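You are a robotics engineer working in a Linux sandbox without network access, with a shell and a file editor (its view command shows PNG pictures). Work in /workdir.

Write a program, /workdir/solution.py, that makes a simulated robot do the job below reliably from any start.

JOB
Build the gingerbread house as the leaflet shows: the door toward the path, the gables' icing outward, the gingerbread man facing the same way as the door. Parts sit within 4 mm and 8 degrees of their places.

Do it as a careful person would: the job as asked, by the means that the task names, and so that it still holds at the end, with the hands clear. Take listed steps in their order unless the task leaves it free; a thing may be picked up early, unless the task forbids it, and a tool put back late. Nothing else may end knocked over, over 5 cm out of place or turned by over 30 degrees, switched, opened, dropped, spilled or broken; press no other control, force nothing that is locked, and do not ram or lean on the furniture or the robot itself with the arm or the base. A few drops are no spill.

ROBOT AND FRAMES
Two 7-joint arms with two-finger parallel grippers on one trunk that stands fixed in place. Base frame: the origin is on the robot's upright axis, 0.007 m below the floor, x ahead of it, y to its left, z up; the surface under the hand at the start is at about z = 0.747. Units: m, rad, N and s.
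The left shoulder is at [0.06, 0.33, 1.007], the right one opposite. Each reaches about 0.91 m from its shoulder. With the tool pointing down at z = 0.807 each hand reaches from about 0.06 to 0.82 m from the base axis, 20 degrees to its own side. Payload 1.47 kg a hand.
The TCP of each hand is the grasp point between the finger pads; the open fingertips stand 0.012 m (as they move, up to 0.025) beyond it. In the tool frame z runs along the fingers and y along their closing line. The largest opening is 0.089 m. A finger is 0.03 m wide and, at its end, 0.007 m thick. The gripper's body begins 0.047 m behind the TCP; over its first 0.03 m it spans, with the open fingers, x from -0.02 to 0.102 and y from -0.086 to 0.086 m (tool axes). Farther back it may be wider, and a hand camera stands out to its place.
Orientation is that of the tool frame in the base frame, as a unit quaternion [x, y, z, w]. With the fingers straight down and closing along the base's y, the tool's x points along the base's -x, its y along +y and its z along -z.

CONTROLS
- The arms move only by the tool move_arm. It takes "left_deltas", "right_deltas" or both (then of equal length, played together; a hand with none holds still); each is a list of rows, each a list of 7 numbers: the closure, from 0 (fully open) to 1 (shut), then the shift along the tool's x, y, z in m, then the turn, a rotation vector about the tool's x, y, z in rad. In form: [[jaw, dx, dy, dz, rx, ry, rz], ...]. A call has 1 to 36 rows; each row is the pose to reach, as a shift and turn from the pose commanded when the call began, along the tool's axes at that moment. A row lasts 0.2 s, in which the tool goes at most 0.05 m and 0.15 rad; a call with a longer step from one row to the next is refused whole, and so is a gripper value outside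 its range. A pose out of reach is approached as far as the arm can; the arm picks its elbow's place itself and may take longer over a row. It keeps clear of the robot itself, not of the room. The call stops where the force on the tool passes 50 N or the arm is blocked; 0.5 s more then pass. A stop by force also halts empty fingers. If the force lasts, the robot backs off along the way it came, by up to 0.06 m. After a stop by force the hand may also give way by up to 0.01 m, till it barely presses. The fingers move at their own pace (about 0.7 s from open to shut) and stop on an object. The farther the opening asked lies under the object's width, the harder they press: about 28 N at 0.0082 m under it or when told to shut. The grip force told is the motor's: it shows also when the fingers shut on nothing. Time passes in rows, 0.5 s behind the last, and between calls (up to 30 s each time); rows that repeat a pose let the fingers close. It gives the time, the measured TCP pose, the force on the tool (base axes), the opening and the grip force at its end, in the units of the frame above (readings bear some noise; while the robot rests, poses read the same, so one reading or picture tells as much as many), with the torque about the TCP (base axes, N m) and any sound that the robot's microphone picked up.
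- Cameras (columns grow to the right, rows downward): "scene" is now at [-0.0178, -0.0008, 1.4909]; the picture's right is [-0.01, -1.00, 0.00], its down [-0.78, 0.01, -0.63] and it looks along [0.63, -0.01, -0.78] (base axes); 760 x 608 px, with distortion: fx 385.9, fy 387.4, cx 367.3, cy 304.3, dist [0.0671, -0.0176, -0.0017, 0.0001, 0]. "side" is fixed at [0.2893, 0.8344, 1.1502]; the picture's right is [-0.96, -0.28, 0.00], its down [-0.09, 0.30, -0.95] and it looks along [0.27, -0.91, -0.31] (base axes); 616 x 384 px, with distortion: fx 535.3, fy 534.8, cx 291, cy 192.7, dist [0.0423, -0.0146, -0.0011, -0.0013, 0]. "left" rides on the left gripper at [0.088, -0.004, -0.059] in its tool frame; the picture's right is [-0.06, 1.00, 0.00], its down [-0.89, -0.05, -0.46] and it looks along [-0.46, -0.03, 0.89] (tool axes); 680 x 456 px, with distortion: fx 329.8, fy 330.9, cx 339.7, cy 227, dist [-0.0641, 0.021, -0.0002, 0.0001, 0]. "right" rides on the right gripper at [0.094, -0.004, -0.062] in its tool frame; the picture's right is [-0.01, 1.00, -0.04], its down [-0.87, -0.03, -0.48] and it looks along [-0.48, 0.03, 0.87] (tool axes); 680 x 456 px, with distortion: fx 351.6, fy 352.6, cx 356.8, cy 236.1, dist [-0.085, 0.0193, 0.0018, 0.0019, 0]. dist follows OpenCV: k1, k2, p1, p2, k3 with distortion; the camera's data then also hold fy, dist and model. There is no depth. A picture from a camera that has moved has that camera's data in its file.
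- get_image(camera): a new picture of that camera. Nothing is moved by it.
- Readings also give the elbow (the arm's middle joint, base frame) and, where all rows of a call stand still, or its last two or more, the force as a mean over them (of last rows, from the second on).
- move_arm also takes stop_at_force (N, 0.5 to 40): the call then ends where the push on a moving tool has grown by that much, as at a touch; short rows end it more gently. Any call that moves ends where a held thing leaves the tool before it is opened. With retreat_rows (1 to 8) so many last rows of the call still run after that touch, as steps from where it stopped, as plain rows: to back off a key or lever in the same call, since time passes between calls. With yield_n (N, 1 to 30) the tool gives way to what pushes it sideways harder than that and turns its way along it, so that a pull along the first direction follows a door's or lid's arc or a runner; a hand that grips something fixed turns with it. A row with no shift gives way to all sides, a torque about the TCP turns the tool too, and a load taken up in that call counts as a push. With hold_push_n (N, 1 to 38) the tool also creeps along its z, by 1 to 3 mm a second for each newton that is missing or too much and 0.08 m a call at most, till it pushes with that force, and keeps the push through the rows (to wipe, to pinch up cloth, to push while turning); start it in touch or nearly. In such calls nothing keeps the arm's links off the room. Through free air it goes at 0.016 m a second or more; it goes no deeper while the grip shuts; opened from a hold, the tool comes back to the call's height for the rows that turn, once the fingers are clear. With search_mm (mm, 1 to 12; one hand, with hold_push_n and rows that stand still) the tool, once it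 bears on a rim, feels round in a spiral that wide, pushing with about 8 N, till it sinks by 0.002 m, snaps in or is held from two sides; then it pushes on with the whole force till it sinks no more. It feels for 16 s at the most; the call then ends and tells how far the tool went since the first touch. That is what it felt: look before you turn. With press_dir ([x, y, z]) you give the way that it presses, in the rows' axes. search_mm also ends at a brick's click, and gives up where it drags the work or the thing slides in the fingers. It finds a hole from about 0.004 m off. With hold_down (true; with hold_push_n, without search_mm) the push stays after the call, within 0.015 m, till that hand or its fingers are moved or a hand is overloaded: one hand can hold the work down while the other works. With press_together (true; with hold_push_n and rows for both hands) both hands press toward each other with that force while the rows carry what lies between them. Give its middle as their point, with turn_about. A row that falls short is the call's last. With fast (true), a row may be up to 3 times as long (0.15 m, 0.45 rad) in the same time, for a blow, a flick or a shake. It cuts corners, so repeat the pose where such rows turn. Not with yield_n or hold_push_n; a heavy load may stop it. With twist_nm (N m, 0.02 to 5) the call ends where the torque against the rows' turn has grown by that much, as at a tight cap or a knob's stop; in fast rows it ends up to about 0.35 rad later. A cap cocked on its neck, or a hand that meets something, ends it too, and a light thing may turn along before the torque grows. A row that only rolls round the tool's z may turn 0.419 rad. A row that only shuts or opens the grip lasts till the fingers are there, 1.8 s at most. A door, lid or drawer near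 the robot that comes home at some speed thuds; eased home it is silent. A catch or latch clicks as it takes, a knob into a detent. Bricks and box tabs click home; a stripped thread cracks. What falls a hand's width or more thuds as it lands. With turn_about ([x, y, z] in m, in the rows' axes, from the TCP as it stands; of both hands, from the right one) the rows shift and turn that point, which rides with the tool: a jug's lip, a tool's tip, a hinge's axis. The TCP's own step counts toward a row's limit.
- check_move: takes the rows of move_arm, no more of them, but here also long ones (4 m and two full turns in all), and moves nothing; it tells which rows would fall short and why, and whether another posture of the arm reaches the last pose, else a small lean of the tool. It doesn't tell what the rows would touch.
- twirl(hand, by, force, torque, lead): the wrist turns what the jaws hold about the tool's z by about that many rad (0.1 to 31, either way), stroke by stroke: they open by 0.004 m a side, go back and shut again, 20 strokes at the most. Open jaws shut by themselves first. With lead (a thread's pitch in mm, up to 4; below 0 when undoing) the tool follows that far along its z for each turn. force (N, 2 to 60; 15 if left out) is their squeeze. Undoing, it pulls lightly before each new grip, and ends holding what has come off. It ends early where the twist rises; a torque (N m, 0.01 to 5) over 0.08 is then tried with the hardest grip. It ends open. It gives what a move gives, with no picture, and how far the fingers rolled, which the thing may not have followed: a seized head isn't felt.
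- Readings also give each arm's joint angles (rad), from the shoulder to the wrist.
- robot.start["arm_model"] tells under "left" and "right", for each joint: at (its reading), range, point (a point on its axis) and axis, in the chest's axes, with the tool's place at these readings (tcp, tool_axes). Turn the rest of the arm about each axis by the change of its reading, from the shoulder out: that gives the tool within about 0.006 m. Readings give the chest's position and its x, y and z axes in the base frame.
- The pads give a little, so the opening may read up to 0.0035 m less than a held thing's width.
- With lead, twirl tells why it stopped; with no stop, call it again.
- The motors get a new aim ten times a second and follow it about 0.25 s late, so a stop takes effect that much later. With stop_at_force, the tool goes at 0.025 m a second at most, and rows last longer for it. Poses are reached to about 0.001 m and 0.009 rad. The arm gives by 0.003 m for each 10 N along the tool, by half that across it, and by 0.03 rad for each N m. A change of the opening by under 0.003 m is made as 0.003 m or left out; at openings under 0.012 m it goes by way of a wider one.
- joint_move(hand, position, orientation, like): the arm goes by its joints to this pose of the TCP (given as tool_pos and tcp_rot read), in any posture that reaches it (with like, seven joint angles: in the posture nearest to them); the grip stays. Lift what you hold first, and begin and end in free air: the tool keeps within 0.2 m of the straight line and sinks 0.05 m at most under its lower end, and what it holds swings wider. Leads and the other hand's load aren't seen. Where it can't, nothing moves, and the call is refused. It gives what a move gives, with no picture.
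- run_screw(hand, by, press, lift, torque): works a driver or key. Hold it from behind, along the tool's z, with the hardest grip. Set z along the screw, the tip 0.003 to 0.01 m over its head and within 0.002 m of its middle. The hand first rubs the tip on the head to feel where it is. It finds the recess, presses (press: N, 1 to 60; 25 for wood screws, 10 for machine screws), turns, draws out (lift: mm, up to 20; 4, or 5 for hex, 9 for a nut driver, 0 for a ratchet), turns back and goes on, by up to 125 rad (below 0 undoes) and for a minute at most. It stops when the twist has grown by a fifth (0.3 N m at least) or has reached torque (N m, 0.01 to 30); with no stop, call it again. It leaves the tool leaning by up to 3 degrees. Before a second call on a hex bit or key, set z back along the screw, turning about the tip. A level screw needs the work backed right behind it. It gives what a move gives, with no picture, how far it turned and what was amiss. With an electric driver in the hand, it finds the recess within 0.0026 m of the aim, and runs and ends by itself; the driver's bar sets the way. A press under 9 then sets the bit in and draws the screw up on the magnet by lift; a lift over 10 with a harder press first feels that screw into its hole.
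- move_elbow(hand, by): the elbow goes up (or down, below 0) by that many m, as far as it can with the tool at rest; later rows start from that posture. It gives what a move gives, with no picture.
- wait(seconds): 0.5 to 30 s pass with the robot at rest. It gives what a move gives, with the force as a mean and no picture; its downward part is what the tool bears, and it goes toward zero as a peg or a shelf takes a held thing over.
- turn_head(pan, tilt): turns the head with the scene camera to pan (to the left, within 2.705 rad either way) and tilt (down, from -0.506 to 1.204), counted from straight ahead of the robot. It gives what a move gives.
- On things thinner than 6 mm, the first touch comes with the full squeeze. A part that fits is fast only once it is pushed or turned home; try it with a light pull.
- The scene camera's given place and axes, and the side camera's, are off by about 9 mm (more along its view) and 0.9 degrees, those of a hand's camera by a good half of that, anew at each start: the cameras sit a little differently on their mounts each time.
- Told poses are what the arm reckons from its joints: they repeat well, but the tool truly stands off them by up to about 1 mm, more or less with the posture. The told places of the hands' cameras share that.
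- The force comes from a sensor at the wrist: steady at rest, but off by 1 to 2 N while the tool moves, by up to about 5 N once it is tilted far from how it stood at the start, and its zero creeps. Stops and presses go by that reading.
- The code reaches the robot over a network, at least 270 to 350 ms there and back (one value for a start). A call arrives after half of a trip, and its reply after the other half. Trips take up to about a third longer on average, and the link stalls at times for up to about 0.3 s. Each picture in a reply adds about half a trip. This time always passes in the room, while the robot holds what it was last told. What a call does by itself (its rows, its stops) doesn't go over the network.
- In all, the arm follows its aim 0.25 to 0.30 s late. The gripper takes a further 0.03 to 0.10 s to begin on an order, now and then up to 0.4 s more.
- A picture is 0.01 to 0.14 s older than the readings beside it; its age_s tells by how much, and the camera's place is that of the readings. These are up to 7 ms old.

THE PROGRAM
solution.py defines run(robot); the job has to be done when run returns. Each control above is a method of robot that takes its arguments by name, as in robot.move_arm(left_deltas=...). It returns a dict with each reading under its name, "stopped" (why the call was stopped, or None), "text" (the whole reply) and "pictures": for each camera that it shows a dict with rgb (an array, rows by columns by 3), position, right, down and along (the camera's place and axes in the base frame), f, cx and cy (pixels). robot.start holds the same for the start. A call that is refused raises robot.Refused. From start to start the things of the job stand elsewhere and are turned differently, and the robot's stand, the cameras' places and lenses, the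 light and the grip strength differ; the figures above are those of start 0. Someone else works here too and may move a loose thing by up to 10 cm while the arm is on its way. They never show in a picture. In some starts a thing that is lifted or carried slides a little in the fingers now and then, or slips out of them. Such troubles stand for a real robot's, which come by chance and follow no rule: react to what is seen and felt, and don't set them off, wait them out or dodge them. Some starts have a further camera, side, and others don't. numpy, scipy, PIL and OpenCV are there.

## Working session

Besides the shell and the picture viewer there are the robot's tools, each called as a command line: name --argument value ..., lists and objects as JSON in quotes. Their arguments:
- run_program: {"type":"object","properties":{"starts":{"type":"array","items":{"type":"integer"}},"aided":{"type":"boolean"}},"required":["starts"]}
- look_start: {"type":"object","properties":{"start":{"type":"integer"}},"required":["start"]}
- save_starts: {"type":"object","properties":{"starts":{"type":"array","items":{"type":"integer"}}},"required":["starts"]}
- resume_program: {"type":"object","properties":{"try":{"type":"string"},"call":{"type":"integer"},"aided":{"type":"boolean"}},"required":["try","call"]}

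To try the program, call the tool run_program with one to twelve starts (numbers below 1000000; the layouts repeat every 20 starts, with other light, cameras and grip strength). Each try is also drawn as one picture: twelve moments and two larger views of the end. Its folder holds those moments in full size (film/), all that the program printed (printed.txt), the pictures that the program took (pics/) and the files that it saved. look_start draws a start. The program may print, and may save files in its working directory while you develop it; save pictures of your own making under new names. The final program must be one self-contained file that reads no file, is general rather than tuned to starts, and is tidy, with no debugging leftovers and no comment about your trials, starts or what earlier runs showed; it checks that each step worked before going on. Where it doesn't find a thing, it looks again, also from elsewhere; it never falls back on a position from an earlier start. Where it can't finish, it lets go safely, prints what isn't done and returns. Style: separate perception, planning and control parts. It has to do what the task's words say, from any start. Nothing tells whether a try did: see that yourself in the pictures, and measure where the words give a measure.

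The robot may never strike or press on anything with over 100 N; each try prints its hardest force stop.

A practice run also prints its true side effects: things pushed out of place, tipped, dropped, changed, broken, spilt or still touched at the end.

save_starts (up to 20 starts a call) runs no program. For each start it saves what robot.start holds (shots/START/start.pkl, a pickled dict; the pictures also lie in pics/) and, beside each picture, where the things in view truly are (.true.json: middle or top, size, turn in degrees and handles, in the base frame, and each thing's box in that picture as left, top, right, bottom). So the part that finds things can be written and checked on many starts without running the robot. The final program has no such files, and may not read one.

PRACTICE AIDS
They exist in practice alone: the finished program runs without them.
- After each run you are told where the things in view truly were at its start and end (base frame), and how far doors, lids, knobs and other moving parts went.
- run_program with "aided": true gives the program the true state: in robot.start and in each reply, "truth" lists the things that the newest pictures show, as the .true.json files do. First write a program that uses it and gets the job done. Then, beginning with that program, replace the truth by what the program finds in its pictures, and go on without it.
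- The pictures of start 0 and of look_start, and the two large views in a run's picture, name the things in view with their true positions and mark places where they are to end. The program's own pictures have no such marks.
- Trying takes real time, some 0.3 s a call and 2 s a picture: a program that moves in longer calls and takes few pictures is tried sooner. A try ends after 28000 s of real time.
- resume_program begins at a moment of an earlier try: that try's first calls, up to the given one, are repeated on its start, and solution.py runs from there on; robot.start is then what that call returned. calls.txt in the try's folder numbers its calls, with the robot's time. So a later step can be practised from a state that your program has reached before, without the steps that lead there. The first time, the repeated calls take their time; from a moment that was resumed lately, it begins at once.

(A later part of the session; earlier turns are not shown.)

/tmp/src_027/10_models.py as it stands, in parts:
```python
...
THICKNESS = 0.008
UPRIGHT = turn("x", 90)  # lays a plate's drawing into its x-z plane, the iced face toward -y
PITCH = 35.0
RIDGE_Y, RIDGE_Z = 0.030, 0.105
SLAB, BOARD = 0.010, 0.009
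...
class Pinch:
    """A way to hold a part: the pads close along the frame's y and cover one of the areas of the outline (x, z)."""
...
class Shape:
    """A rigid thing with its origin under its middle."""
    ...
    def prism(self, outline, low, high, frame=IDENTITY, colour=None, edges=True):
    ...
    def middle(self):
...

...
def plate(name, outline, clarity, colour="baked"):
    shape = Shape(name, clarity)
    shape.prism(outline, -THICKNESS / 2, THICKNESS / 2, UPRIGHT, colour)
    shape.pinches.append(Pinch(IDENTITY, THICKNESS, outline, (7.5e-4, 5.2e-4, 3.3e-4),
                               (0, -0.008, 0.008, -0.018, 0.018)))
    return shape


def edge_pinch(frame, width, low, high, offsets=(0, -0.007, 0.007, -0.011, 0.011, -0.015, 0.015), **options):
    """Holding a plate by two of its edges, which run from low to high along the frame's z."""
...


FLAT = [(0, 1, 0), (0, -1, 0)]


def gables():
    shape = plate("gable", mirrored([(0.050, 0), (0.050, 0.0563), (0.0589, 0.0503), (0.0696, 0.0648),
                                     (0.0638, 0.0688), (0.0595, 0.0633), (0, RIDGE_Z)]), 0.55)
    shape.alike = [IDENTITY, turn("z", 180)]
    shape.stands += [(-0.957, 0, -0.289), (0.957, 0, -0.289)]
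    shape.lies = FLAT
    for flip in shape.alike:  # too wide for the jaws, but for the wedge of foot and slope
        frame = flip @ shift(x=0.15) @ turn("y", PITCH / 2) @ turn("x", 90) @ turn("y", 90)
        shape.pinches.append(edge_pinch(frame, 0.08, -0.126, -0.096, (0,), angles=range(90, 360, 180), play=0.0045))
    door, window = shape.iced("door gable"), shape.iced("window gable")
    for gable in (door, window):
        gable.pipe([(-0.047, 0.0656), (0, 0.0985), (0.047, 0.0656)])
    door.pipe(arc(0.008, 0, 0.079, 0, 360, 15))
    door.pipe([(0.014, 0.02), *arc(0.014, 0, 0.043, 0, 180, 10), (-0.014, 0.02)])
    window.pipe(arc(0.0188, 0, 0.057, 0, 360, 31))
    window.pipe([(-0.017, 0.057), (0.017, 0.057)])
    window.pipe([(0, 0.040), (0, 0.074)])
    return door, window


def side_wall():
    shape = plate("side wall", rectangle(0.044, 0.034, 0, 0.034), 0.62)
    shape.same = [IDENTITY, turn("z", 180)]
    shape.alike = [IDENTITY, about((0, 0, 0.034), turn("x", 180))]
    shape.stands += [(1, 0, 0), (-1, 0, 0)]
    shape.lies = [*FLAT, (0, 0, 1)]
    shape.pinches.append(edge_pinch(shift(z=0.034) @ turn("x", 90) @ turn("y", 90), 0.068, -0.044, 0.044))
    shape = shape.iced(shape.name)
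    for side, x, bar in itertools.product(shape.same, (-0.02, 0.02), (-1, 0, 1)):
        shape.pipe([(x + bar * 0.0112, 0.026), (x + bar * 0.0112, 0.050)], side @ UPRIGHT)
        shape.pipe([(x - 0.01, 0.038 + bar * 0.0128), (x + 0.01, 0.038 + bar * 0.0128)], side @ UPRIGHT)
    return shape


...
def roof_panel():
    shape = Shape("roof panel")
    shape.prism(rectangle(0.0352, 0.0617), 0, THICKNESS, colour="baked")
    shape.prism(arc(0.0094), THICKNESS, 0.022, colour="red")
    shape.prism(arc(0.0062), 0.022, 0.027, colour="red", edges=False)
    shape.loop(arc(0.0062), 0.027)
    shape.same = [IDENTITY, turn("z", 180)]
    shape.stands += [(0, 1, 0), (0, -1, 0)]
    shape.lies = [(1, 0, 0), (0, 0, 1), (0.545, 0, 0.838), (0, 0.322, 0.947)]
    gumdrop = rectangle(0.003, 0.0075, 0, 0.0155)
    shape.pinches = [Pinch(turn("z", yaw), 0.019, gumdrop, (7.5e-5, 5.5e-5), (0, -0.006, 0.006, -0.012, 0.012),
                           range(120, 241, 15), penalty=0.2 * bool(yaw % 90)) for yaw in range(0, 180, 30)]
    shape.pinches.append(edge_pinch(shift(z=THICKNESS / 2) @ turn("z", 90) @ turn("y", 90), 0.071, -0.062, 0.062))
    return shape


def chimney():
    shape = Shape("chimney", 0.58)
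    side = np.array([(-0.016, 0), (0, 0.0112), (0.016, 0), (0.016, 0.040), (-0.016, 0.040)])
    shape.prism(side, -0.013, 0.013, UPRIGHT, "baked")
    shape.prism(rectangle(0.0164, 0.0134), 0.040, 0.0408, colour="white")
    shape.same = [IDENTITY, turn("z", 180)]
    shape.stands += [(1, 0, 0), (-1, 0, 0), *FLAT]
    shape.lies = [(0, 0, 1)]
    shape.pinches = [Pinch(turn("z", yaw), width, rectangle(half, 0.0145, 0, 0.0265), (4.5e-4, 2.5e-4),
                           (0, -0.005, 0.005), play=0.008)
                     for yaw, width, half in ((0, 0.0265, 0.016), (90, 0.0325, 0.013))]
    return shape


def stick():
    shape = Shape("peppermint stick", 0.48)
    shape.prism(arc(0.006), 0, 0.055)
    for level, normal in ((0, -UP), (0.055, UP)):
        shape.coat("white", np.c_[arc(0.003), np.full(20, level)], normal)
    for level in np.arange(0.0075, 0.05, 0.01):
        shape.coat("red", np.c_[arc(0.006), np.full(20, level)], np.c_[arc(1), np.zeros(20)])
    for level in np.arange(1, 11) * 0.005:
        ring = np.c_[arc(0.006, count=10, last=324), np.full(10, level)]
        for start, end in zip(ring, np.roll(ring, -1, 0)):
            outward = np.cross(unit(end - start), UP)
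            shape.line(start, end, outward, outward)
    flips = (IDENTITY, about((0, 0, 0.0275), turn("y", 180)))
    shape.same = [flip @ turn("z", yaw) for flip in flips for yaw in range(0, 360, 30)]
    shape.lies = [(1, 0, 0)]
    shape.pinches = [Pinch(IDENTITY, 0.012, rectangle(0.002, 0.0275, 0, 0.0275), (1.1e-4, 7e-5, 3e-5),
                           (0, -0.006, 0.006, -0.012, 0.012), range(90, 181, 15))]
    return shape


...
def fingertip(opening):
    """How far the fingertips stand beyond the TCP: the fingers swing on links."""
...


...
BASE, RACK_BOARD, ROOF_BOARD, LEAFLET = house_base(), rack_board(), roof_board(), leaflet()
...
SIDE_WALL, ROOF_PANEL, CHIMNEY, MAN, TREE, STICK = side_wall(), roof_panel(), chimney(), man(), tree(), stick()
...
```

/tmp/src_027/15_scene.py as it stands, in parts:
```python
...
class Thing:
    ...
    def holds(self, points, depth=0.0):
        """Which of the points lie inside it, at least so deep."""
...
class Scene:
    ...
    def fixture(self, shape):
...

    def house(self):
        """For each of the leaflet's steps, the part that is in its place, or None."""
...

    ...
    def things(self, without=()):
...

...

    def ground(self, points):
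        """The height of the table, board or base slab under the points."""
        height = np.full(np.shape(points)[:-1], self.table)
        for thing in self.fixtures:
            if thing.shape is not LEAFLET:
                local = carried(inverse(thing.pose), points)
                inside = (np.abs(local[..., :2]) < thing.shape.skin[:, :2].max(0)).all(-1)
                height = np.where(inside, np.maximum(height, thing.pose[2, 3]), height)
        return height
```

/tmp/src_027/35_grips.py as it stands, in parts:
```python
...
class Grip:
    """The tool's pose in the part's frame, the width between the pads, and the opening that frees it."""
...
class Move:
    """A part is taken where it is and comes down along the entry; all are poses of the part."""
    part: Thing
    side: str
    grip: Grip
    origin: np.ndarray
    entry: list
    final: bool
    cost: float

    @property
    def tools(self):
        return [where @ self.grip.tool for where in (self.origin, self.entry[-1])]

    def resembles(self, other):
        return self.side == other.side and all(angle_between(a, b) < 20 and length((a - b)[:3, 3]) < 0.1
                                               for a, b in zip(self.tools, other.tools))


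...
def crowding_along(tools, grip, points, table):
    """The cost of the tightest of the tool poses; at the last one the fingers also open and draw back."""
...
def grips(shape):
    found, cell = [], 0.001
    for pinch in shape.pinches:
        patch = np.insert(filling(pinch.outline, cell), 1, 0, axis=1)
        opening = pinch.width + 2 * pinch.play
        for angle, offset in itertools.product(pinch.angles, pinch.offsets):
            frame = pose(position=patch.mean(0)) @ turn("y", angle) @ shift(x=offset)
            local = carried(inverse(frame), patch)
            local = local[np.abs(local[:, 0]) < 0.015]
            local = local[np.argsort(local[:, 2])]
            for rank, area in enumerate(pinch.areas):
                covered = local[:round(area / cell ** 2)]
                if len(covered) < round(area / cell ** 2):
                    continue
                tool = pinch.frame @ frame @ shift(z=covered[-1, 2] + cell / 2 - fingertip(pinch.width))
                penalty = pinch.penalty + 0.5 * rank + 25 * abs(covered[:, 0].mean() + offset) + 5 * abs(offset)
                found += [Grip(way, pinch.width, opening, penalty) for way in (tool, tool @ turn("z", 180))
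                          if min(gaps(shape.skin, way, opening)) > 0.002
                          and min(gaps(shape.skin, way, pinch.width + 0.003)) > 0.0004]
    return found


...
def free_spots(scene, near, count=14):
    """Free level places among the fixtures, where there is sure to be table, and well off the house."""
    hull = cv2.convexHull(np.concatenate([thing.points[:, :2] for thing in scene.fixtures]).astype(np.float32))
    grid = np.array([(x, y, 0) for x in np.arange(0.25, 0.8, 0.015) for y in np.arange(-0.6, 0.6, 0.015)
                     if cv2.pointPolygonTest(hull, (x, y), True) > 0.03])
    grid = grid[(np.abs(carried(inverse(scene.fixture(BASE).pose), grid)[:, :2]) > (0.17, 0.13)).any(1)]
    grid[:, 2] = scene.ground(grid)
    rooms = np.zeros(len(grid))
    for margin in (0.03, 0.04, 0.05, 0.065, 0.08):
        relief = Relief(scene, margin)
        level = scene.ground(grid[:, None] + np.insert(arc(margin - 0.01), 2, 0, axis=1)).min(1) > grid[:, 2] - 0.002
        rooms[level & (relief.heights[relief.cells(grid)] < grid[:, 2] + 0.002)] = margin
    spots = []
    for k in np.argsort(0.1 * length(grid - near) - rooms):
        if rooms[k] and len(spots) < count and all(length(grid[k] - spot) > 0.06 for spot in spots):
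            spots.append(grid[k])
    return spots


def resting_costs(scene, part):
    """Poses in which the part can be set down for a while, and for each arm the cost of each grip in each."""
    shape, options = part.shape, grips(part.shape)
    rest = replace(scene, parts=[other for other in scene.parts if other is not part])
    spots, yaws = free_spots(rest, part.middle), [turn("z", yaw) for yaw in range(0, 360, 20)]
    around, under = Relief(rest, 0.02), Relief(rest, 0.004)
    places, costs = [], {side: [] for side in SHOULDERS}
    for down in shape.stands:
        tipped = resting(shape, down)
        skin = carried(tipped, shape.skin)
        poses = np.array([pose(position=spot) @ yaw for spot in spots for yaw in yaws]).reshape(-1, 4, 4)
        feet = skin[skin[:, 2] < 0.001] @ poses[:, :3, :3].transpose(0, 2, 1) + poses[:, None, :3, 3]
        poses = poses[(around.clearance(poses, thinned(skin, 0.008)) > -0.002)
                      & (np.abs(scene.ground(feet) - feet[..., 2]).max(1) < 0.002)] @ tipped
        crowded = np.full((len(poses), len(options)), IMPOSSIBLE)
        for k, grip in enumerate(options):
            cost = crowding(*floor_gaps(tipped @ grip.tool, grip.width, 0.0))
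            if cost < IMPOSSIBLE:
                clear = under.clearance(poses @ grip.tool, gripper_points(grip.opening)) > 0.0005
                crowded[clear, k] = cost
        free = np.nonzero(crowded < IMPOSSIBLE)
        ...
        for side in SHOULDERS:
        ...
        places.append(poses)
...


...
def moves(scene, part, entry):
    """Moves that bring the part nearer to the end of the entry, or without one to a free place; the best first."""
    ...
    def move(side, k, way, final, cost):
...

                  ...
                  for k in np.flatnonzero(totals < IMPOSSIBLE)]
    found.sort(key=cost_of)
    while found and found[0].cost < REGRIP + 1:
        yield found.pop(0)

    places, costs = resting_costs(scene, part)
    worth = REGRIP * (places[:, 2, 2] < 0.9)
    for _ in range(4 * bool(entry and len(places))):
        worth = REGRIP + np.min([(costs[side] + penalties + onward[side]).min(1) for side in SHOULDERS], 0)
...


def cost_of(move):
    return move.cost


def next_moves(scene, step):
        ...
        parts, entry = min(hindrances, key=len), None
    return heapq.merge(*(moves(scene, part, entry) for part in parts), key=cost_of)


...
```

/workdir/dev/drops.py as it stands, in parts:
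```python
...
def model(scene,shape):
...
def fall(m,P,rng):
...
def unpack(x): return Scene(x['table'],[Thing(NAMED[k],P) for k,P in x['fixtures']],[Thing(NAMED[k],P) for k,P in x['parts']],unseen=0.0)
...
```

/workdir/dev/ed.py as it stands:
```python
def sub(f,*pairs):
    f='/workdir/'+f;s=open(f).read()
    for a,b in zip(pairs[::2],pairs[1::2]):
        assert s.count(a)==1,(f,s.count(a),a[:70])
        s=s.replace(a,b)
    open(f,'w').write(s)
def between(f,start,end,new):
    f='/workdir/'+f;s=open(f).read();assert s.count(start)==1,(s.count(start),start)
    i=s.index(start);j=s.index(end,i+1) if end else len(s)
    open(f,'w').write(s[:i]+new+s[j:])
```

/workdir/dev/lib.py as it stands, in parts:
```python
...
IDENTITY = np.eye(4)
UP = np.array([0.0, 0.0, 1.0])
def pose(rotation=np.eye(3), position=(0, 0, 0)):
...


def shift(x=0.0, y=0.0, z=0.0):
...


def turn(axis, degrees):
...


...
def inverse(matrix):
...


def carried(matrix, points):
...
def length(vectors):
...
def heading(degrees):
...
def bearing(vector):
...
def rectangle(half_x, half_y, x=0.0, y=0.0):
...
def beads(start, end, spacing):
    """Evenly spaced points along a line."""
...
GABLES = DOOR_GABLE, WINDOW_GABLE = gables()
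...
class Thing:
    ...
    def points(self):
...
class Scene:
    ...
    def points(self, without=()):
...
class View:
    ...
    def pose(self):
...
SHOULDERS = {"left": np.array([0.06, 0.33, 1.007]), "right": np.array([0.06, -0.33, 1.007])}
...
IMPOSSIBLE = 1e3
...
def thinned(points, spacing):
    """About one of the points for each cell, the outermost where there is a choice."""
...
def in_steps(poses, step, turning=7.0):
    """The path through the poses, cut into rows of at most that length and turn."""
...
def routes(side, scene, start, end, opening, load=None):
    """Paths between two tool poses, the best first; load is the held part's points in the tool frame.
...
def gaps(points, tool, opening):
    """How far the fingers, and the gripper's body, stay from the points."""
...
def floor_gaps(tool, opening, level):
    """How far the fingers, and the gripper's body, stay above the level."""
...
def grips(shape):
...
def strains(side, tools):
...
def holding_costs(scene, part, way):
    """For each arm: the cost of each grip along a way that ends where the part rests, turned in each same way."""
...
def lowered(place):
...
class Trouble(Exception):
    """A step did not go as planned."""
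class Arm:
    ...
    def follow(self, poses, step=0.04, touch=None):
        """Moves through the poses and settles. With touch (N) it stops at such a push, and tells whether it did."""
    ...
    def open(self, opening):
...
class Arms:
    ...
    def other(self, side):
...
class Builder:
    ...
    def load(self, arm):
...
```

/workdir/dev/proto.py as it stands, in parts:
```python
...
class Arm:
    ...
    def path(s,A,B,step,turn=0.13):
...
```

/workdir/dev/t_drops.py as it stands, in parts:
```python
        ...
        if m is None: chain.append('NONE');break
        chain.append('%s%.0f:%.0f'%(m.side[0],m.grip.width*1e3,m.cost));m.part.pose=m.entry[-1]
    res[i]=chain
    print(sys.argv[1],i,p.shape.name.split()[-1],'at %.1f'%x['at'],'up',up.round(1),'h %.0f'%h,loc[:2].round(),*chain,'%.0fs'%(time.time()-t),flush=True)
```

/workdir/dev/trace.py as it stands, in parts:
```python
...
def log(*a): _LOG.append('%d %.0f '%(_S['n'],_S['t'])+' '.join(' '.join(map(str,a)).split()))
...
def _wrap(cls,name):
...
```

```bash
cd /workdir && d=$(ls -dt runs/* | head -1); echo $d; cat $d/log.txt | cut -c1-800
```

```text
runs/028_start4
3 278 untwist right q[-2.5 1. 2.4 2.3 -0.6 1.7 -1.1] > [-0.6 -0.6 -0. 2.3 -0. 1.5 -1.8]
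6 283 T-me [-1.7 0.3 0.5] tilt 109/109.1
7 288 touch [615.1 62.2 801.7]
8 291 time: 291.0 left_tool_pos: [0.6152, 0.0922, 0.7916] left_tcp_rot: [0.0, 1.0, 0.0, -0.001] left_wrist_force: [-0.2, -0.3, 0.7] left_ft_torque: [0.03, 0.01, 0.0] left_width: 0.0196 left_gripper_force: 0.0 left_joint angles: [0.41, 0.656, -0.007, 1.637, 0.005, 0.848, -2.74] left_elbow: [0.262, 0.2417, 1.2069] right_tool_pos: [0.3003, -0.4994, 1.07] right_tcp_rot: [0.819, 0.574, -0.001, -0.001] right_wrist_force: [0.5, 0.0, 0.3] right_ft_torque: [0.02, 0.09, 0.0] right_width: 0.0888 right_gripper_force: 0.1 right_joint angles: [-0.581, -0.628, -0.024, 2.3, -0.014, 1.471, -1.822] right_elbow: [-0.0491, -0.2602, 1.2751] left joints allow a turn about the tool's z of: [0.873, -6.283] chest position
8 291 end [615.2 92.2 791.6]
10 293 [('house base', array([626., -65., 759.]), -92.0, 0), ('door gable', array([617., 62., 767.]), 159.0, 108), ('gingerbread board', array([545., 210., 757.]), -104.0, 0)]
11 298 touch [615.4 92.2 791.4]
12 300 time: 299.9 left_tool_pos: [0.6152, 0.1121, 0.7852] left_tcp_rot: [0.0, 1.0, 0.001, 0.0] left_wrist_force: [-0.1, -0.2, -0.5] left_ft_torque: [0.04, -0.01, 0.01] left_width: 0.0196 left_gripper_force: 0.0 left_joint angles: [0.367, 0.644, 0.009, 1.681, -0.009, 0.819, -2.761] left_elbow: [0.2631, 0.2511, 1.2098] right_tool_pos: [0.3003, -0.4994, 1.07] right_tcp_rot: [0.819, 0.574, -0.001, -0.001] right_wrist_force: [0.4, 0.0, 0.3] right_ft_torque: [0.02, 0.06, 0.0] right_width: 0.0888 right_gripper_force: 0.1 right_joint angles: [-0.581, -0.628, -0.024, 2.3, -0.014, 1.471, -1.82] right_elbow: [-0.0491, -0.2602, 1.2751] left joints allow a turn about the tool's z of: [0.873, -6.283] chest posi
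12 300 end [615.2 112.1 785.2]
14 302 [('house base', array([626., -65., 759.]), -92.0, 0), ('door gable', array([616., 63., 767.]), 157.0, 108), ('gingerbread board', array([545., 210., 757.]), -104.0, 0)]
15 307 touch [615.8 111.6 784.3]
16 310 time: 309.8 left_tool_pos: [0.5873, 0.1122, 0.7838] left_tcp_rot: [-0.001, 1.0, -0.001, 0.004] left_wrist_force: [1.6, 0.1, 3.9] left_ft_torque: [0.02, -0.07, 0.04] left_width: 0.0196 left_gripper_force: 0.0 left_joint angles: [0.361, 0.567, 0.033, 1.819, -0.028, 0.75, -2.73] left_elbow: [0.248, 0.2569, 1.226] right_tool_pos: [0.3003, -0.4994, 1.07] right_tcp_rot: [0.819, 0.574, -0.001, -0.001] right_wrist_force: [0.4, -0.1, 0.1] right_ft_torque: [0.02, 0.07, 0.0] right_width: 0.0888 right_gripper_force: 0.1 right_joint angles: [-0.581, -0.628, -0.024, 2.3, -0.014, 1.471, -1.82] right_elbow: [-0.0491, -0.2602, 1.2751] left joints allow a turn about the tool's z of: [0.873, -6.283] chest posi
16 310 end [587.3 112.2 783.8]
18 312 [('house base', array([626., -65., 759.]), -92.0, 0), ('door gable', array([587., 66., 766.]), 161.0, 107), ('gingerbread board', array([545., 210., 757.]), -104.0, 0)]
18 312 TROUBLE test over
18 312 final []
20 318 END real 40 waiting 40 pics 4
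```

```bash
cd /workdir/dev && cat > /tmp/b.py <<'E'
import sys; sys.path.insert(0,'/workdir/dev')
from drops import *
D={}
for a in sys.argv[1:]:
    f,i=a.split(':');D.setdefault(f,pickle.load(open(f'/workdir/dev/drops{f}.pkl','rb')));sc=unpack(D[f][int(i)]);p=sc.parts[-1]
    tk=holding_costs(sc,p,lowered(p.pose));G=grips(p.shape)
    print(a,p.shape.name,{s:int((c.min(0)<1e3).sum()) for s,c in tk.items()},len(G))
    if p.shape in GABLES:
        for g in G:
            if g.width>.05:
                T=p.pose@g.tool
                if T[2,2]<0: print('   ',np.array(gaps(sc.points([p]),T,g.opening)).clip(0,.02)*1e3,np.array(floor_gaps(T,g.width,sc.table))*1e3,np.array([strains(s,T) for s in SHOULDERS]))
E
python3 /tmp/b.py $(cat /tmp/d0.txt /tmp/d1.txt | grep NONE | sort -k3,3 | awk '{print $1":"$2}') | tr -s ' '
```

```text
0:2 door gable {'left': 2, 'right': 0} 736
 [ 0. 15.25] [ 2.68 60.35] [ 0.01 1002.21]
 [ 0. 15.25] [ 2.68 60.35] [ 0.01 1002.21]
 [ 0.29 17.77] [ 6.65 64.32] [ 0.01 1002.25]
 [ 0.29 17.77] [ 6.65 64.32] [ 0.01 1002.25]
 [8.31 0. ] [ 6.14 64.15] [ 1.24 1003.12]
 [ 8.31 20. ] [ 6.14 63.09] [ 0.01 1003.12]
 [12.94 0. ] [10.11 68.12] [ 1.24 1003.16]
 [12.94 20. ] [10.11 67.06] [ 0.01 1003.16]
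0:92 window gable {'left': 0, 'right': 0} 736
 [1.71 4.18] [11.8 73.92] [1.47 0. ]
 [1.71 4.18] [11.8 73.99] [0. 0.]
 [1.74 5.81] [15.8 77.92] [1.47 0. ]
 [1.74 5.81] [15.8 77.99] [0. 0.]
 [0. 1.58] [11.98 74.05] [0. 0.]
 [0. 1.58] [11.98 74.2 ] [0. 0.]
 [0. 2.96] [15.98 78.05] [0. 0.]
 [0. 2.96] [15.98 78.2 ] [0. 0.]
1:0 door gable {'left': 1, 'right': 0} 736
 [0.53 0. ] [ 7.01 66.93] [ 0.18 1006.68]
 [ 0.53 18.61] [ 7.01 63.44] [ 0.01 1006.68]
 [4.34 0. ] [11. 70.91] [ 0.18 1006.67]
 [ 4.34 18.94] [11. 67.43] [ 0.01 1006.67]
 [ 0. 20.] [ 1.97 63.38] [ 1.47 1005.06]
 [ 0. 20.] [ 1.97 56.18] [ 1.47 1005.06]
 [ 0. 20.] [ 5.95 67.36] [ 1.49 1005.06]
 [ 0. 20.] [ 5.95 60.16] [ 1.49 1005.06]
1:48 window gable {'left': 0, 'right': 0} 736
 [ 0. 20.] [ 5.31 52.55] [ 1.62 1012.84]
 [ 0. 20.] [ 5.31 52.55] [ 1.62 1011.21]
 [ 0. 20.] [ 9.09 56.34] [ 1.69 1012.88]
 [ 0. 20.] [ 9.09 56.34] [ 1.69 1011.26]
 [0. 0.] [ 5.48 52.71] [ 1.43 1008.15]
 [ 0. 20.] [ 5.48 52.71] [ 1.43 1008.15]
 [0. 0.] [ 9.26 56.49] [ 1.5 1008.2]
 [ 0. 20.] [ 9.26 56.49] [ 1.5 1008.2]
1:51 window gable {'left': 0, 'right': 0} 736
 [ 8.05 20. ] [ 6.23 60.39] [1002.93 1013.66]
 [ 8.05 20. ] [ 6.23 60.39] [1002.93 1013.66]
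 [11.78 20. ] [10.15 64.31] [1002.98 1013.7 ]
 [11.78 20. ] [10.15 64.31] [1002.98 1013.7 ]
 [0.74 0. ] [ 6.33 60.5 ] [1003.07 1010.97]
 [0.74 0. ] [ 6.33 60.5 ] [1003.07 1011.84]
 [1.3 0. ] [10.25 64.42] [1003.12 1011.01]
 [1.3 0. ] [10.25 64.42] [1003.12 1011.88]
1:88 door gable {'left': 0, 'right': 0} 736
 [0. 0.] [-3.44 42.5 ] [ 0.13 1004.33]
 [0. 0.] [-3.44 42.5 ] [ 1.38 1004.33]
 [0. 0.] [ 0.3 46.24] [ 0.13 1004.4 ]
 [0. 0.] [ 0.3 46.24] [ 1.38 1004.4 ]
 [6.16 0. ] [ 0.98 46.54] [ 0.13 1005.77]
 [6.16 0. ] [ 0.98 46.54] [1002.05 1006.18]
 [6.21 0. ] [ 4.72 50.28] [ 0.13 1005.84]
 [6.21 0. ] [ 4.72 50.28] [1002.05 1006.25]
1:95 window gable {'left': 0, 'right': 0} 736
 [ 5.77 20. ] [11.23 73.09] [1002.15 1005.18]
 [ 5.77 20. ] [11.23 73.09] [1001.93 1005.18]
 [ 9.77 20. ] [15.23 77.09] [1002.17 1005.2 ]
 [ 9.77 20. ] [15.23 77.09] [1001.95 1005.2 ]
 [ 2.66 13.68] [11.22 73.08] [1003.77 1003.81]
 [ 2.66 13.68] [11.22 73.08] [1003.77 1003.81]
 [ 2.66 16.09] [15.22 77.08] [1003.78 1003.82]
 [ 2.66 16.09] [15.22 77.08] [1003.78 1003.82]
0:116 gingerbread man {'left': 0, 'right': 0} 1168
0:31 gingerbread man {'left': 0, 'right': 0} 1168
0:73 gingerbread man {'left': 0, 'right': 0} 1168
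1:116 gingerbread man {'left': 2, 'right': 1} 1168
1:118 gingerbread man {'left': 0, 'right': 0} 1168
1:75 gingerbread man {'left': 2, 'right': 2} 1168
1:20 roof panel {'left': 0, 'right': 0} 914
0:122 tree {'left': 0, 'right': 0} 956
0:79 tree {'left': 0, 'right': 0} 956
1:121 tree {'left': 0, 'right': 0} 956
1:122 tree {'left': 0, 'right': 0} 956
1:123 tree {'left': 0, 'right': 0} 956
1:35 tree {'left': 214, 'right': 274} 956
1:76 tree {'left': 0, 'right': 0} 956
1:77 tree {'left': 28, 'right': 16} 956
1:78 tree {'left': 2, 'right': 0} 956
0:102 side wall {'left': 4, 'right': 4} 1384
0:13 side wall {'left': 0, 'right': 0} 1384
0:56 side wall {'left': 0, 'right': 0} 1384
1:12 side wall {'left': 22, 'right': 20} 1384
1:15 side wall {'left': 4, 'right': 4} 1384
```

```bash
cd /workdir && cat > /tmp/e.py <<'E'
import sys; sys.path.insert(0,'/workdir/dev')
from ed import *
sub('src/10_models.py',
'''    shape.prism(outline, -THICKNESS / 2, THICKNESS / 2, UPRIGHT, colour)
''','''    shape.prism(outline, -THICKNESS / 2, THICKNESS / 2, UPRIGHT, colour)
    shape.stands += FLAT
''',
'''FLAT = [(0, 1, 0), (0, -1, 0)]


''','',
'''PITCH = 35.0
''','''FLAT = [(0, 1, 0), (0, -1, 0)]
SIDEWAYS, ENDWAYS = turn("z", 90), turn("x", 90) @ turn("y", 90)  # frames for closing along a part's x and its z
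PITCH = 35.0
''',
'''(0.957, 0, -0.289)]
    shape.lies = FLAT
''','''(0.957, 0, -0.289)]
''',
'turn("y", PITCH / 2) @ turn("x", 90) @ turn("y", 90)','turn("y", PITCH / 2) @ ENDWAYS',
'shape.lies = [*FLAT, (0, 0, 1)]','shape.lies = [(0, 0, 1)]',
'shift(z=0.034) @ turn("x", 90) @ turn("y", 90)','shift(z=0.034) @ ENDWAYS',
'''    shape.lies = FLAT
    shape.pinches.append(edge_pinch(turn("z", 90), 0.048, 0.037, 0.045))
''','''    shape.pinches += [edge_pinch(SIDEWAYS, 0.048, 0.037, 0.045), edge_pinch(SIDEWAYS, 0.0295, 0, 0.010),
                      edge_pinch(shift(z=0.034) @ ENDWAYS, 0.068, -0.004, 0.004)]
''',
'''    shape.lies = FLAT
    shape.pinches.append(edge_pinch(turn("z", 90), 0.040, 0.033, 0.041))
''','''    shape.pinches += [edge_pinch(SIDEWAYS, 0.040, 0.033, 0.041), edge_pinch(SIDEWAYS, 0.029, 0, 0.012),
                      edge_pinch(shift(z=0.037) @ ENDWAYS, 0.074, -0.004, 0.004)]
''',
'turn("z", 90) @ turn("y", 90), 0.071','SIDEWAYS @ turn("y", 90), 0.071',
'''    shape.lies = [(1, 0, 0)]
    shape.pinches = [Pinch(IDENTITY''','''    shape.stands += [(0, 1, 0)]
    shape.pinches = [Pinch(IDENTITY''',
'''range(90, 181, 15))]
''','''range(90, 181, 15)),
                     edge_pinch(shift(z=0.0275) @ ENDWAYS, 0.055, -0.005, 0.005, play=0.008)]
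''')
E
python3 /tmp/e.py; grep -n "stands\|\.lies" src/*.py
```

```text
src/10_models.py:44:        self.stands = [(0, 0, -1)]  # sides it can be set down on
src/10_models.py:45:        self.lies = []  # other sides it can rest on
src/10_models.py:142:    shape.stands += FLAT
src/10_models.py:158:    shape.stands += [(-0.957, 0, -0.289), (0.957, 0, -0.289)]
src/10_models.py:177:    shape.stands += [(1, 0, 0), (-1, 0, 0)]
src/10_models.py:178:    shape.lies = [(0, 0, 1)]
src/10_models.py:218:    shape.stands += [(0, 1, 0), (0, -1, 0)]
src/10_models.py:219:    shape.lies = [(1, 0, 0), (0, 0, 1), (0.545, 0, 0.838), (0, 0.322, 0.947)]
src/10_models.py:233:    shape.stands += [(1, 0, 0), (-1, 0, 0), *FLAT]
src/10_models.py:234:    shape.lies = [(0, 0, 1)]
src/10_models.py:255:    shape.stands += [(0, 1, 0)]
src/20_perception.py:13:    """A camera stands at its told place times the correction; white is how it shows white things."""
src/20_perception.py:415:    rests = unit(np.array(shape.stands + shape.lies, float))
src/30_paths.py:59:    """The heights of all that stands on the table, widened by a margin."""
src/35_grips.py:3:HOVER = 0.055  # how far the tool stands back from a grip, before and after it
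src/35_grips.py:136:    for down in shape.stands:
```

```bash
cd /workdir && cat > /tmp/e.py <<'E'
import sys; sys.path.insert(0,'/workdir/dev')
from ed import *
sub('src/10_models.py','''    shape.stands += [(0, 1, 0)]
''','''    shape.stands += [(1, 0, 0)]
''')
sub('src/15_scene.py','''    def ground(self''','''    def inset(self, points):
        """How far the points lie within the spread of the fixtures, where there is sure to be table."""
        hull = cv2.convexHull(np.concatenate([thing.points[:, :2] for thing in self.fixtures]).astype(np.float32))
        return np.array([cv2.pointPolygonTest(hull, (x, y), True) for x, y, _ in points])

    def ground(self''')
sub('src/35_grips.py',
'''                if len(covered) < round(area / cell ** 2):
''','''                if len(covered) < round(area / cell ** 2) or np.ptp(carried(frame, covered)[:, 0]) < 0.0029:
''',
'''    """Free level places among the fixtures, where there is sure to be table, and well off the house."""
    hull = cv2.convexHull(np.concatenate([thing.points[:, :2] for thing in scene.fixtures]).astype(np.float32))
    grid = np.array([(x, y, 0) for x in np.arange(0.25, 0.8, 0.015) for y in np.arange(-0.6, 0.6, 0.015)
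                     if cv2.pointPolygonTest(hull, (x, y), True) > 0.03])
''','''    """Free level places among the fixtures, well off the house."""
    grid = np.array([(x, y, 0) for x in np.arange(0.25, 0.8, 0.015) for y in np.arange(-0.6, 0.6, 0.015)])
    grid = grid[scene.inset(grid) > 0.03]
''',
'''    """A part is taken where it is and comes down along the entry; all are poses of the part."""''',
'''    """A part is taken at its origin and comes down along the entry. With a grip of no width it is dragged."""''',
'''    shape, options = part.shape, grips(part.shape)
    penalties = ''','''    shape, options = part.shape, grips(part.shape)
    if shape is STICK:  # of all its rolls, the level one suits the fingers best
        part.pose = part.pose @ turn("z", bearing(part.pose[2]))
    penalties = ''',
'''    return heapq.merge(*(moves(scene, part, entry) for part in parts), key=cost_of)
''','''    yield from heapq.merge(*(moves(scene, part, entry) for part in parts), key=cost_of)
    for part in parts:
        yield from drags(scene, part)
''',
'''def cost_of(move):''','''def presses(scene, part):
    """Grips that set the shut fingertips on top of the part, near its middle."""
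    points, around = part.points, thinned(scene.points(without=[part]), 0.006)
    for spot in [part.middle, *(0.55 * part.middle + 0.45 * thinned(points, 0.04))]:
        top = points[length((points - spot)[:, :2]) < 0.012, 2].max()
        for yaw, tilt in itertools.product(range(0, 360, 30), (0, -18, 18, -36, 36)):
            tool = pose(position=spot) @ turn("z", yaw) @ turn("y", 180 + tilt) @ shift(z=-fingertip(0))
            tool = shift(z=-floor_gaps(tool, 0, top)[0]) @ tool
            grip = Grip(inverse(part.pose) @ tool, 0, 0, 80 * length((spot - part.middle)[:2]))
            if crowding_along([tool], grip, around, scene.table) < IMPOSSIBLE:
                yield grip


def drags(scene, part):
    """Moves that slide the part to where it can be gripped, the shortest first."""
    def snags(way):
        return sum(other.holds(skin + way).sum() for other in scene.things(without=[part]))

    skin, around = thinned(part.points, 0.004) + 0.002 * UP, thinned(scene.points(without=[part]), 0.006)
    options, stuck = list(presses(scene, part)), snags(0) + 3
    directions = [heading(bearing(scene.fixture(BASE).pose[:, 0]) + angle) for angle in range(0, 360, 15)]
    for before, distance in itertools.pairwise((0, 0.02, 0.035, 0.055, 0.08, 0.12, 0.16) if options else ()):
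        directions = [direction for direction in directions
                      if scene.inset([part.middle + distance * direction]) > min(scene.inset([part.middle]), 0) - 0.02
                      and all(snags(way) < stuck for way in beads(before * direction, distance * direction, 0.004))]
        found = []
        for direction in directions:
            way = [part.pose, pose(position=distance * direction) @ part.pose]
            onward = min(costs.min() for costs in holding_costs(scene, part, lowered(way[1])).values())
            tools = np.array(way)[:, None] @ np.array([grip.tool for grip in options])
            for side in SHOULDERS:
                costs = onward + strains(side, tools).max(0) + [grip.penalty for grip in options]
                free = (k for k in np.argsort(costs) if costs[k] < IMPOSSIBLE
                        and crowding_along(tools[:, k], options[k], around, scene.table) < IMPOSSIBLE)
                found += [Move(part, side, options[k], way[0], way, False, costs[k]) for k in itertools.islice(free, 1)]
        yield from sorted(found, key=cost_of)


def cost_of(move):''')
sub('dev/t_drops.py',"m.part.pose=m.entry[-1]","m.part.pose=m.entry[-1]\n        if not m.grip.width: chain[-1]='DRAG%.0f'%(length((m.entry[1]-m.entry[0])[:3,3])*1e3);m.part.pose=fall(model(replace(sc,parts=[q for q in sc.parts if q is not m.part]),m.part.shape),shift(z=.002)@m.part.pose,np.random.default_rng(0))")
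E
python3 /tmp/e.py; python3 build.py dev/trace.py; cp /tmp/d0.txt /tmp/d0a.txt; cp /tmp/d1.txt /tmp/d1a.txt; cd dev; export OMP_NUM_THREADS=1; (python3 t_drops.py 0 $(grep NONE /tmp/d0a.txt | awk '{print $2}') > /tmp/d0.txt 2>&1 & python3 t_drops.py 1 $(grep NONE /tmp/d1a.txt | awk '{print $2}') > /tmp/d1.txt 2>&1; wait); cat /tmp/d0.txt /tmp/d1.txt | sed 's/ at .*\]//'
```

```text
0 2 gable DRAG20 DRAG20 l80:13 r8:2 15s
0 13 wall DRAG80 NONE 15s
0 31 man r68:17 l48:5 6s
0 56 wall DRAG20 DRAG80 r68:16 l8:3 18s
0 73 man l68:18 l48:9 r8:0 9s
0 79 tree l74:14 r40:6 8s
0 92 gable DRAG20 l80:12 r8:1 11s
0 102 wall r68:23 l68:11 r8:2 12s
0 116 man l30:13 l48:6 8s
0 122 tree r29:13 r40:6 6s
1 0 gable DRAG20 DRAG20 DRAG20 l80:13 l8:1 24s
1 12 wall l68:23 l68:13 l8:3 13s
1 15 wall l68:25 l68:15 r8:6 17s
1 20 panel NONE 9s
1 35 tree DRAG20 DRAG20 DRAG20 DRAG20 r8:6 81s
1 48 gable NONE 5s
1 51 gable NONE 5s
1 75 man l30:14 r48:6 8s
1 76 tree l74:14 r40:5 6s
1 77 tree l29:12 r40:5 6s
1 78 tree l29:13 r40:5 7s
1 88 gable NONE 6s
1 95 gable DRAG20 l80:12 l8:1 11s
1 116 man l68:14 l48:5 5s
1 118 man r30:16 r48:9 r8:0 8s
1 121 tree l29:14 r40:7 8s
1 122 tree l29:14 r40:7 9s
1 123 tree l74:15 r40:7 8s
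```

```bash
cd /workdir/dev && cat > /tmp/b.py <<'E'
import sys; sys.path.insert(0,'/workdir/dev')
from drops import *
D={}
for a in sys.argv[1:]:
    f,i=a.split(':');D.setdefault(f,pickle.load(open(f'/workdir/dev/drops{f}.pkl','rb')));scene=unpack(D[f][int(i)]);part=scene.parts[-1]
    o=list(presses(scene,part));skin=thinned(part.points,.004)+.002*UP
    snags=lambda way:sum(other.holds(skin + way).sum() for other in scene.things(without=[part]))
    fr=[]
    for ang in range(0,360,15):
        d=heading(bearing(scene.fixture(BASE).pose[:,0])+ang);s=0
        while s<.16 and snags((s+.004)*d)<snags(0)+3: s+=.004
        fr.append(int(s*1e3))
    print(a,part.middle,len(o),min([min(strains(s,part.pose@g.tool) for s in SHOULDERS) for g in o],default=None),snags(0),scene.inset([part.middle]),fr)
E
python3 /tmp/b.py 0:13 1:20 1:48 1:51 1:88
```

```text
0:13 [0.47 0.16 0.76] 707 0.0 0 [0.16] [4, 4, 4, 4, 8, 16, 92, 16, 8, 8, 4, 4, 4, 4, 4, 8, 12, 28, 116, 16, 8, 4, 4, 4]
1:20 [0.52 0.16 0.76] 841 -4.440892098500626e-16 0 [0.09] [0, 0, 0, 0, 0, 44, 160, 36, 20, 12, 8, 8, 8, 8, 8, 12, 20, 36, 4, 0, 0, 0, 0, 0]
1:48 [0.62 0.25 0.78] 1085 -4.440892098500626e-16 2 [0.1] [32, 20, 4, 0, 0, 0, 0, 0, 0, 0, 0, 4, 12, 28, 8, 4, 4, 0, 0, 0, 0, 4, 4, 8]
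1:51 [0.75 0.27 0.76] 976 0.09788696740969205 0 [0.06] [24, 20, 12, 12, 12, 12, 12, 16, 28, 36, 160, 160, 160, 160, 24, 12, 8, 8, 8, 8, 8, 8, 12, 20]
1:88 [0.61 0.05 0.77] 888 -4.440892098500626e-16 0 [0.22] [8, 8, 8, 12, 16, 32, 68, 28, 20, 12, 12, 12, 12, 12, 16, 24, 40, 160, 40, 16, 12, 8, 8, 8]
```

```bash
cd /workdir && cat > /tmp/e.py <<'E'
import sys; sys.path.insert(0,'/workdir/dev')
from ed import *
sub('src/35_grips.py','other.holds(skin + way).sum()','other.holds(skin + way, 0.002).sum()','thinned(part.points, 0.004) + 0.002 * UP','thinned(part.points, 0.004) + 0.001 * UP','snags(0) + 3','snags(0) + 5',
'''    for before, distance in itertools''','''    doubtful = []
    for before, distance in itertools''',
'''            onward = min(costs.min() for costs in holding_costs(scene, part, lowered(way[1])).values())
''','''            onward = min(100, *(costs.min() for costs in holding_costs(scene, part, lowered(way[1])).values()))
''',
'''        yield from sorted(found, key=cost_of)


def cost_of''','''        found.sort(key=cost_of)
        doubtful[:0] = [move for move in found if move.cost >= 100]
        yield from (move for move in found if move.cost < 100)
    yield from doubtful


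def cost_of''','''to where it can be gripped, the shortest first."""''','''to where it can be gripped, the shortest first; last, those that may not help."""''')
E
python3 /tmp/e.py; python3 build.py dev/trace.py; cd dev; export OMP_NUM_THREADS=1; (python3 t_drops.py 0 13 56 2 > /tmp/d0.txt 2>&1 & python3 t_drops.py 1 20 48 51 88 > /tmp/d1.txt 2>&1; wait); cat /tmp/d0.txt /tmp/d1.txt | sed 's/ at .*\]//'; awk '$1>=231 && $1<=302' ../runs/027_start6/log.txt | cut -c1-170 | grep -v "refit"
```

```text
0 2 gable DRAG20 DRAG20 l80:13 r8:2 15s
0 13 wall DRAG20 DRAG160 l68:15 r8:4 22s
0 56 wall DRAG20 DRAG80 r68:16 l8:3 19s
1 20 panel DRAG80 DRAG55 DRAG80 DRAG80 DRAG80 DRAG80 DRAG80 60s
1 48 gable DRAG35 l80:21 l80:11 r8:1 9s
1 51 gable DRAG160 l8:22 l8:7 r8:1 14s
1 88 gable DRAG160 DRAG20 r80:11 l8:1 18s
231 488 fixture rack board 8 1.23 [-0.3 -0.7 -0.5][ 0. -0. 0.]
231 488 scan [434. 145.3 748.7] 8 lost []
231 488 ===== 3 side wall
232 488 plan left side wall w8 pen0.0 cost 0.0 tilt 0>0 from [434.4 145.6 790.7] 4s q[ 0.5 -0.1 0.1 2.2 -0.1 1.1 -2.1]
239 502 close True 0.0075 22.5
242 516 carry ok [541.3 -2.3 863. ]
247 523 base True 0.99 [-0. 0.5 0.1][ 0. 0. -0.2]
247 523 anchor [ 0.7 0.1 -0.2][-0. 0. -0.2] slant 63
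247 523 hand 2 0.79 [0.7 0.5 1. ][-0.2 0.5 0.4] T-me [-0.9 -1. -0.5] tilt 0/0.6
251 529 base True 0.96 [-0.4 0.1 0.1][-0. 0. 0.]
251 529 anchor [ 0.4 0.2 -0.2][-0. 0. -0.2] slant 63
251 529 hand 2 0.82 [-0.1 0.1 0.1][ 0. -0.1 0. ] T-me [-1.3 -0.5 -0.3] tilt 0/0.3
254 534 base True 1.10 [0.7 0.3 0.1][-0. 0. -0.1]
254 534 anchor [ 0.9 0.4 -0.5][-0. 0. -0.2] slant 63
254 534 hand 2 0.87 [-0. 0.2 -0. ][0. 0. 0.2] T-me [-1.4 -0.8 -0.9] tilt 0/0.4
255 538 TROUBLE it met something on its way in
262 565 carry ok [655.4 118.6 852.2]
266 570 hand 2 0.95 [ 0.6 -0.7 -0.9][-0.1 -0.3 -1. ] T-me [-0. 0.1 0.4] tilt 0/0.2
270 576 hand 2 0.92 [ 0. -0.1 0. ][-0.1 -0. -0.1] T-me [0.1 0.5 0.3] tilt 0/0.1
272 584 lower -0.7 err [ 0.2 -0.5 -0.7][ 0.1 0. -0.1] q[ 0.1 0.7 0.3 1.5 -0.3 1. -1.6]
302 632 scan [655. 120. 748.7] 8 lost []
302 632 ===== 3 side wall
```

```bash
cd /workdir && cat > /tmp/e.py <<'E'
import sys; sys.path.insert(0,'/workdir/dev')
from ed import *
sub('src/10_models.py','''    shape.stands += [(0, 1, 0), (0, -1, 0)]
    shape.lies = [(1, 0, 0), (0, 0, 1),''','''    shape.stands += [(1, 0, 0), (-1, 0, 0), (0, 1, 0), (0, -1, 0)]
    shape.lies = [(0, 0, 1),''',
'''    shape.pinches.append(edge_pinch(shift(z=THICKNESS / 2) @ SIDEWAYS @ turn("y", 90), 0.071, -0.062, 0.062))
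''','''    core = shift(z=THICKNESS / 2)
    shape.pinches += [edge_pinch(core @ SIDEWAYS @ turn("y", 90), 0.071, -0.062, 0.062),
                      Pinch(core @ UPRIGHT, THICKNESS, outline, (5.2e-4,), (0, -0.018, 0.018), penalty=2.0)]
''','''    shape = Shape("roof panel")
    shape.prism(rectangle(0.0352, 0.0617), 0,''','''    shape, outline = Shape("roof panel"), rectangle(0.0352, 0.0617)
    shape.prism(outline, 0,''')
E
python3 /tmp/e.py; python3 build.py dev/trace.py; cat > dev/fault.py <<'E'
_F=dict(rng=None,armed=False,done=set())
@_wrap(Builder,'advance')
def _(f,s,step):
    if _F['rng'] is None: _F['rng']=np.random.default_rng(int(s.scene.table*1e7))
    _F['armed']=step not in _F['done'] and _F['rng'].random()<0.55;_F['done'].add(step);return f(s,step)
@_wrap(Arms,'go')
def _(f,s,arm,target,load=None):
    if load is None or not _F['armed']: return f(s,arm,target,load)
    _F['armed']=False;path=next(routes(arm.side,s.scene,arm.aim,target,arm.opening,load));rows=in_steps(path,.012)
    k=_F['rng'].integers(1,len(rows)+1);log('!! INJECT %d/%d'%(k,len(rows)));arm.follow(rows[:k],.012,touch=3.5)
    o=arm.opening;arm.open(min(o+.012,.089));raise Trouble('injected drop')
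E
cd dev;  export OMP_NUM_THREADS=1; (python3 t_drops.py 0 16 17 18 > /tmp/d0.txt 2>&1 & python3 t_drops.py 1 20 > /tmp/d1.txt 2>&1; wait); cat /tmp/d0.txt /tmp/d1.txt | sed 's/ at .*\]//'; cd ..; python3 dev/resume.py 027_start3 576
```

```text
0 16 panel l19:1 9s
0 17 panel r19:1 7s
0 18 panel r19:1 7s
1 20 panel l8:13 l19:1 9s
my call 575 of kind move_arm time 1208.3
```

resume_program --try "027_start3" --call 575 --aided true

```text
start 3: the program ran to its end; ended at 1415 s after 93 calls; force stops 0; side effects: none; picture: runs/029_start3/film.png
truly, at the start (base frame, m): house base middle [0.479, -0.007, 0.758], turned -80.0 degrees; door gable middle [0.507, 0.231, 0.808], turned -78.0 degrees; window gable middle [0.463, 0.243, 0.808], turned -85.0 degrees; side wall middle [0.352, 0.233, 0.789], turned 95.0 degrees; roof panel middle [0.398, -0.254, 0.769], turned 108.0 degrees; side wall middle [0.383, 0.243, 0.789], turned 102.0 degrees; roof panel middle [0.534, -0.207, 0.769], turned -85.0 degrees; gingerbread chimney middle [0.401, -0.367, 0.776], turned 51.0 degrees; gingerbread tree middle [0.303, 0.186, 0.792], turned 95.0 degrees; gingerbread man middle [0.313, 0.256, 0.789], turned 102.0 degrees; peppermint stick middle [0.462, -0.327, 0.783], turned 99.0 degrees; peppermint stick middle [0.562, -0.287, 0.783], turned -38.0 degrees; gingerbread board middle [0.414, 0.239, 0.756], turned -85.0 degrees; roof board middle [0.475, -0.263, 0.758], turned -82.0 degrees; gingerbread leaflet middle [0.775, -0.037, 0.879], turned -90.0 degrees
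truly, at the end (base frame, m): house base middle [0.477, -0.007, 0.758], turned -80.0 degrees; door gable middle [0.457, -0.01, 0.809], turned -80.0 degrees; window gable middle [0.555, 0.006, 0.809], turned 100.0 degrees; side wall middle [0.498, 0.044, 0.79], turned -171.0 degrees; roof panel middle [0.513, -0.039, 0.851], turned -80.0 degrees; side wall middle [0.513, -0.047, 0.79], turned -170.0 degrees; roof panel middle [0.5, 0.036, 0.851], turned -80.0 degrees; gingerbread chimney middle [0.507, -0.002, 0.883], turned -80.0 degrees; gingerbread tree middle [0.432, 0.078, 0.793], turned -80.0 degrees; gingerbread man middle [0.463, -0.102, 0.79], turned -80.0 degrees; peppermint stick middle [0.399, 0.017, 0.784], turned -131.0 degrees; peppermint stick middle [0.412, -0.054, 0.784], turned -54.0 degrees; gingerbread board middle [0.414, 0.239, 0.756], turned -85.0 degrees; roof board middle [0.475, -0.263, 0.758], turned -82.0 degrees
The gingerbread house is built.
```

```bash
cd /workdir && d=$(ls -dt runs/* | head -1); echo $d; grep -v "refit [^p]" $d/log.txt | cut -c1-170
```

```text
runs/029_start3
3 1216 untwist right q[-2.4 1.1 2.4 2.2 -0.7 1.8 -1. ] > [-0.6 -0.6 -0. 2.3 -0. 1.5 -1.8]
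3 1216 ===== 10 peppermint stick
4 1216 plan right peppermint stick w55 pen1.6 cost 12.0 tilt 60>0 from [ 475.4 -142.9 752.8] REGRIP [ 479.8 -197.9 761.1] 17s q[-0.6 -0.6 -0. 2.3 -0. 1.5 -1.8]
8 1233 refit peppermint stick 1 0.94 [-0. 0.1 -0.3][ 0.2 0. -0. ] T-me [-0.7 0.9 -0.1] tilt 90/91.1
10 1236 refit peppermint stick 1 1.00 [-0. -0. 0.][ 0.5 0. -0. ] T-me [-0.7 0.9 -0.1] tilt 90/91.1
12 1241 close True 0.0538 10.9
15 1250 carry ok [ 486.6 -226.9 819.6]
19 1256 hand 2 1.05 [ 0.4 -0.4 -0. ][-0.9 0.2 5. ] T-me [-0.5 0.1 0.5] tilt 90/90.2
23 1262 hand 2 1.00 [-0.3 0.4 0. ][-0.1 -0.1 4.9] T-me [ 0.1 0.1 -0.2] tilt 90/89.8
25 1271 lower 0.2 err [-0.4 -0.1 0.2][-0. 0.3 -0.3] q[ 0.4 0.3 -0.2 2.2 0.2 0.8 0.3]
31 1283 untwist left q[ 0.3 -0.8 -0.6 2.3 -0.4 1.6 -1.3] > [-0.6 -0.6 -0. 2.3 -0. 1.5 -1.8]
34 1286 base True 0.98 [ 1.3 -0.3 0. ][-0. 0. -0.1]
34 1286 refit peppermint stick 2 0.95 [-0. -0.5 -0. ][-0.1 -0.1 -0. ] T-me [ 0.1 -0.5 0.2] tilt 90/89.9
34 1286 ===== 10 peppermint stick
35 1286 plan right peppermint stick w12 pen1.1 cost 2.7 tilt 60>30 from [ 474.5 -224.9 761.1] 22s q[ 0.3 -0.2 -0.2 2.6 0.4 0.6 1.3]
39 1310 refit peppermint stick 1 0.91 [ 0. 0.4 -0.4][0. 0. 0.] T-me [-0.1 0.2 0.6] tilt 90/89.9
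41 1312 refit peppermint stick 1 1.16 [-0. 0.1 -0.1][-0. -0. 0.] T-me [-0.1 0.1 0.7] tilt 90/89.9
43 1318 close True 0.0117 13.4
46 1333 carry ok [391.1 -48.3 835.5]
50 1338 base True 0.90 [-1.6 -0.4 -0.1][ 0. -0. 0.4]
50 1338 anchor [ 0.6 -0.2 -0.6][ 0. -0. 0.] slant 45
50 1338 hand 2 1.13 [-0.1 -0.1 0.3][ 0. 0. -0.] T-me [-0.1 -0.1 0.8] tilt 0/0.3
54 1342 base True 0.94 [ 0.1 0.7 -0. ][ 0. 0. -0.]
54 1342 anchor [ 0.7 0.4 -0.4][ 0. -0. -0.] slant 45
54 1342 hand 2 0.98 [-0.1 0. 0. ][ 0.1 0. -0.1] T-me [ 0.8 -0.2 0.8] tilt 0/0.3
56 1350 lower -0.1 err [ 0.1 0.3 -0.1][ 0.1 0. -0.1] q[-0.8 -0.9 1.8 2.5 0.9 0.5 -2.4]
66 1369 base True 1.04 [ 0.2 -0.5 -0. ][-0. -0. -0.1]
66 1369 refit peppermint stick 2 1.21 [-0.1 0.2 -0.1][-0. -0.1 0. ] T-me [0.8 0.6 0.4] tilt 0/0.1
66 1369 refit peppermint stick 2 1.25 [-0. -0.3 0.4][ 0.1 -0. -0. ] T-me [0.5 0.5 0.5] tilt 0/0.2
91 1406 fixture house base 8 1.07 [ 0. 0.5 -0.2][-0. -0. -0.]
91 1406 refit peppermint stick 8 1.04 [ 0. -0.4 0.1][0.1 0.1 0. ] T-me [0. 0.4 1. ] tilt 0/0.1
91 1406 refit peppermint stick 8 0.94 [ 0.3 -0.1 -0.4][0.2 0.1 0. ] T-me [0.1 0.5 1. ] tilt 0/0.2
91 1406 scan [490.7 -4.2 746.4] 8 lost []
91 1406 final [('door', [-0.0, -0.6, -0.6]), ('wind', [0.0, 0.3, -0.6]), ('side', [-1.4, -0.9, -1.5]), ('side', [1.5, -0.2, -1.2]), ('roof', [-0.3, 0.2, -0.3]), ('roof', 
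93 1415 END real 216 waiting 177 pics 24
```

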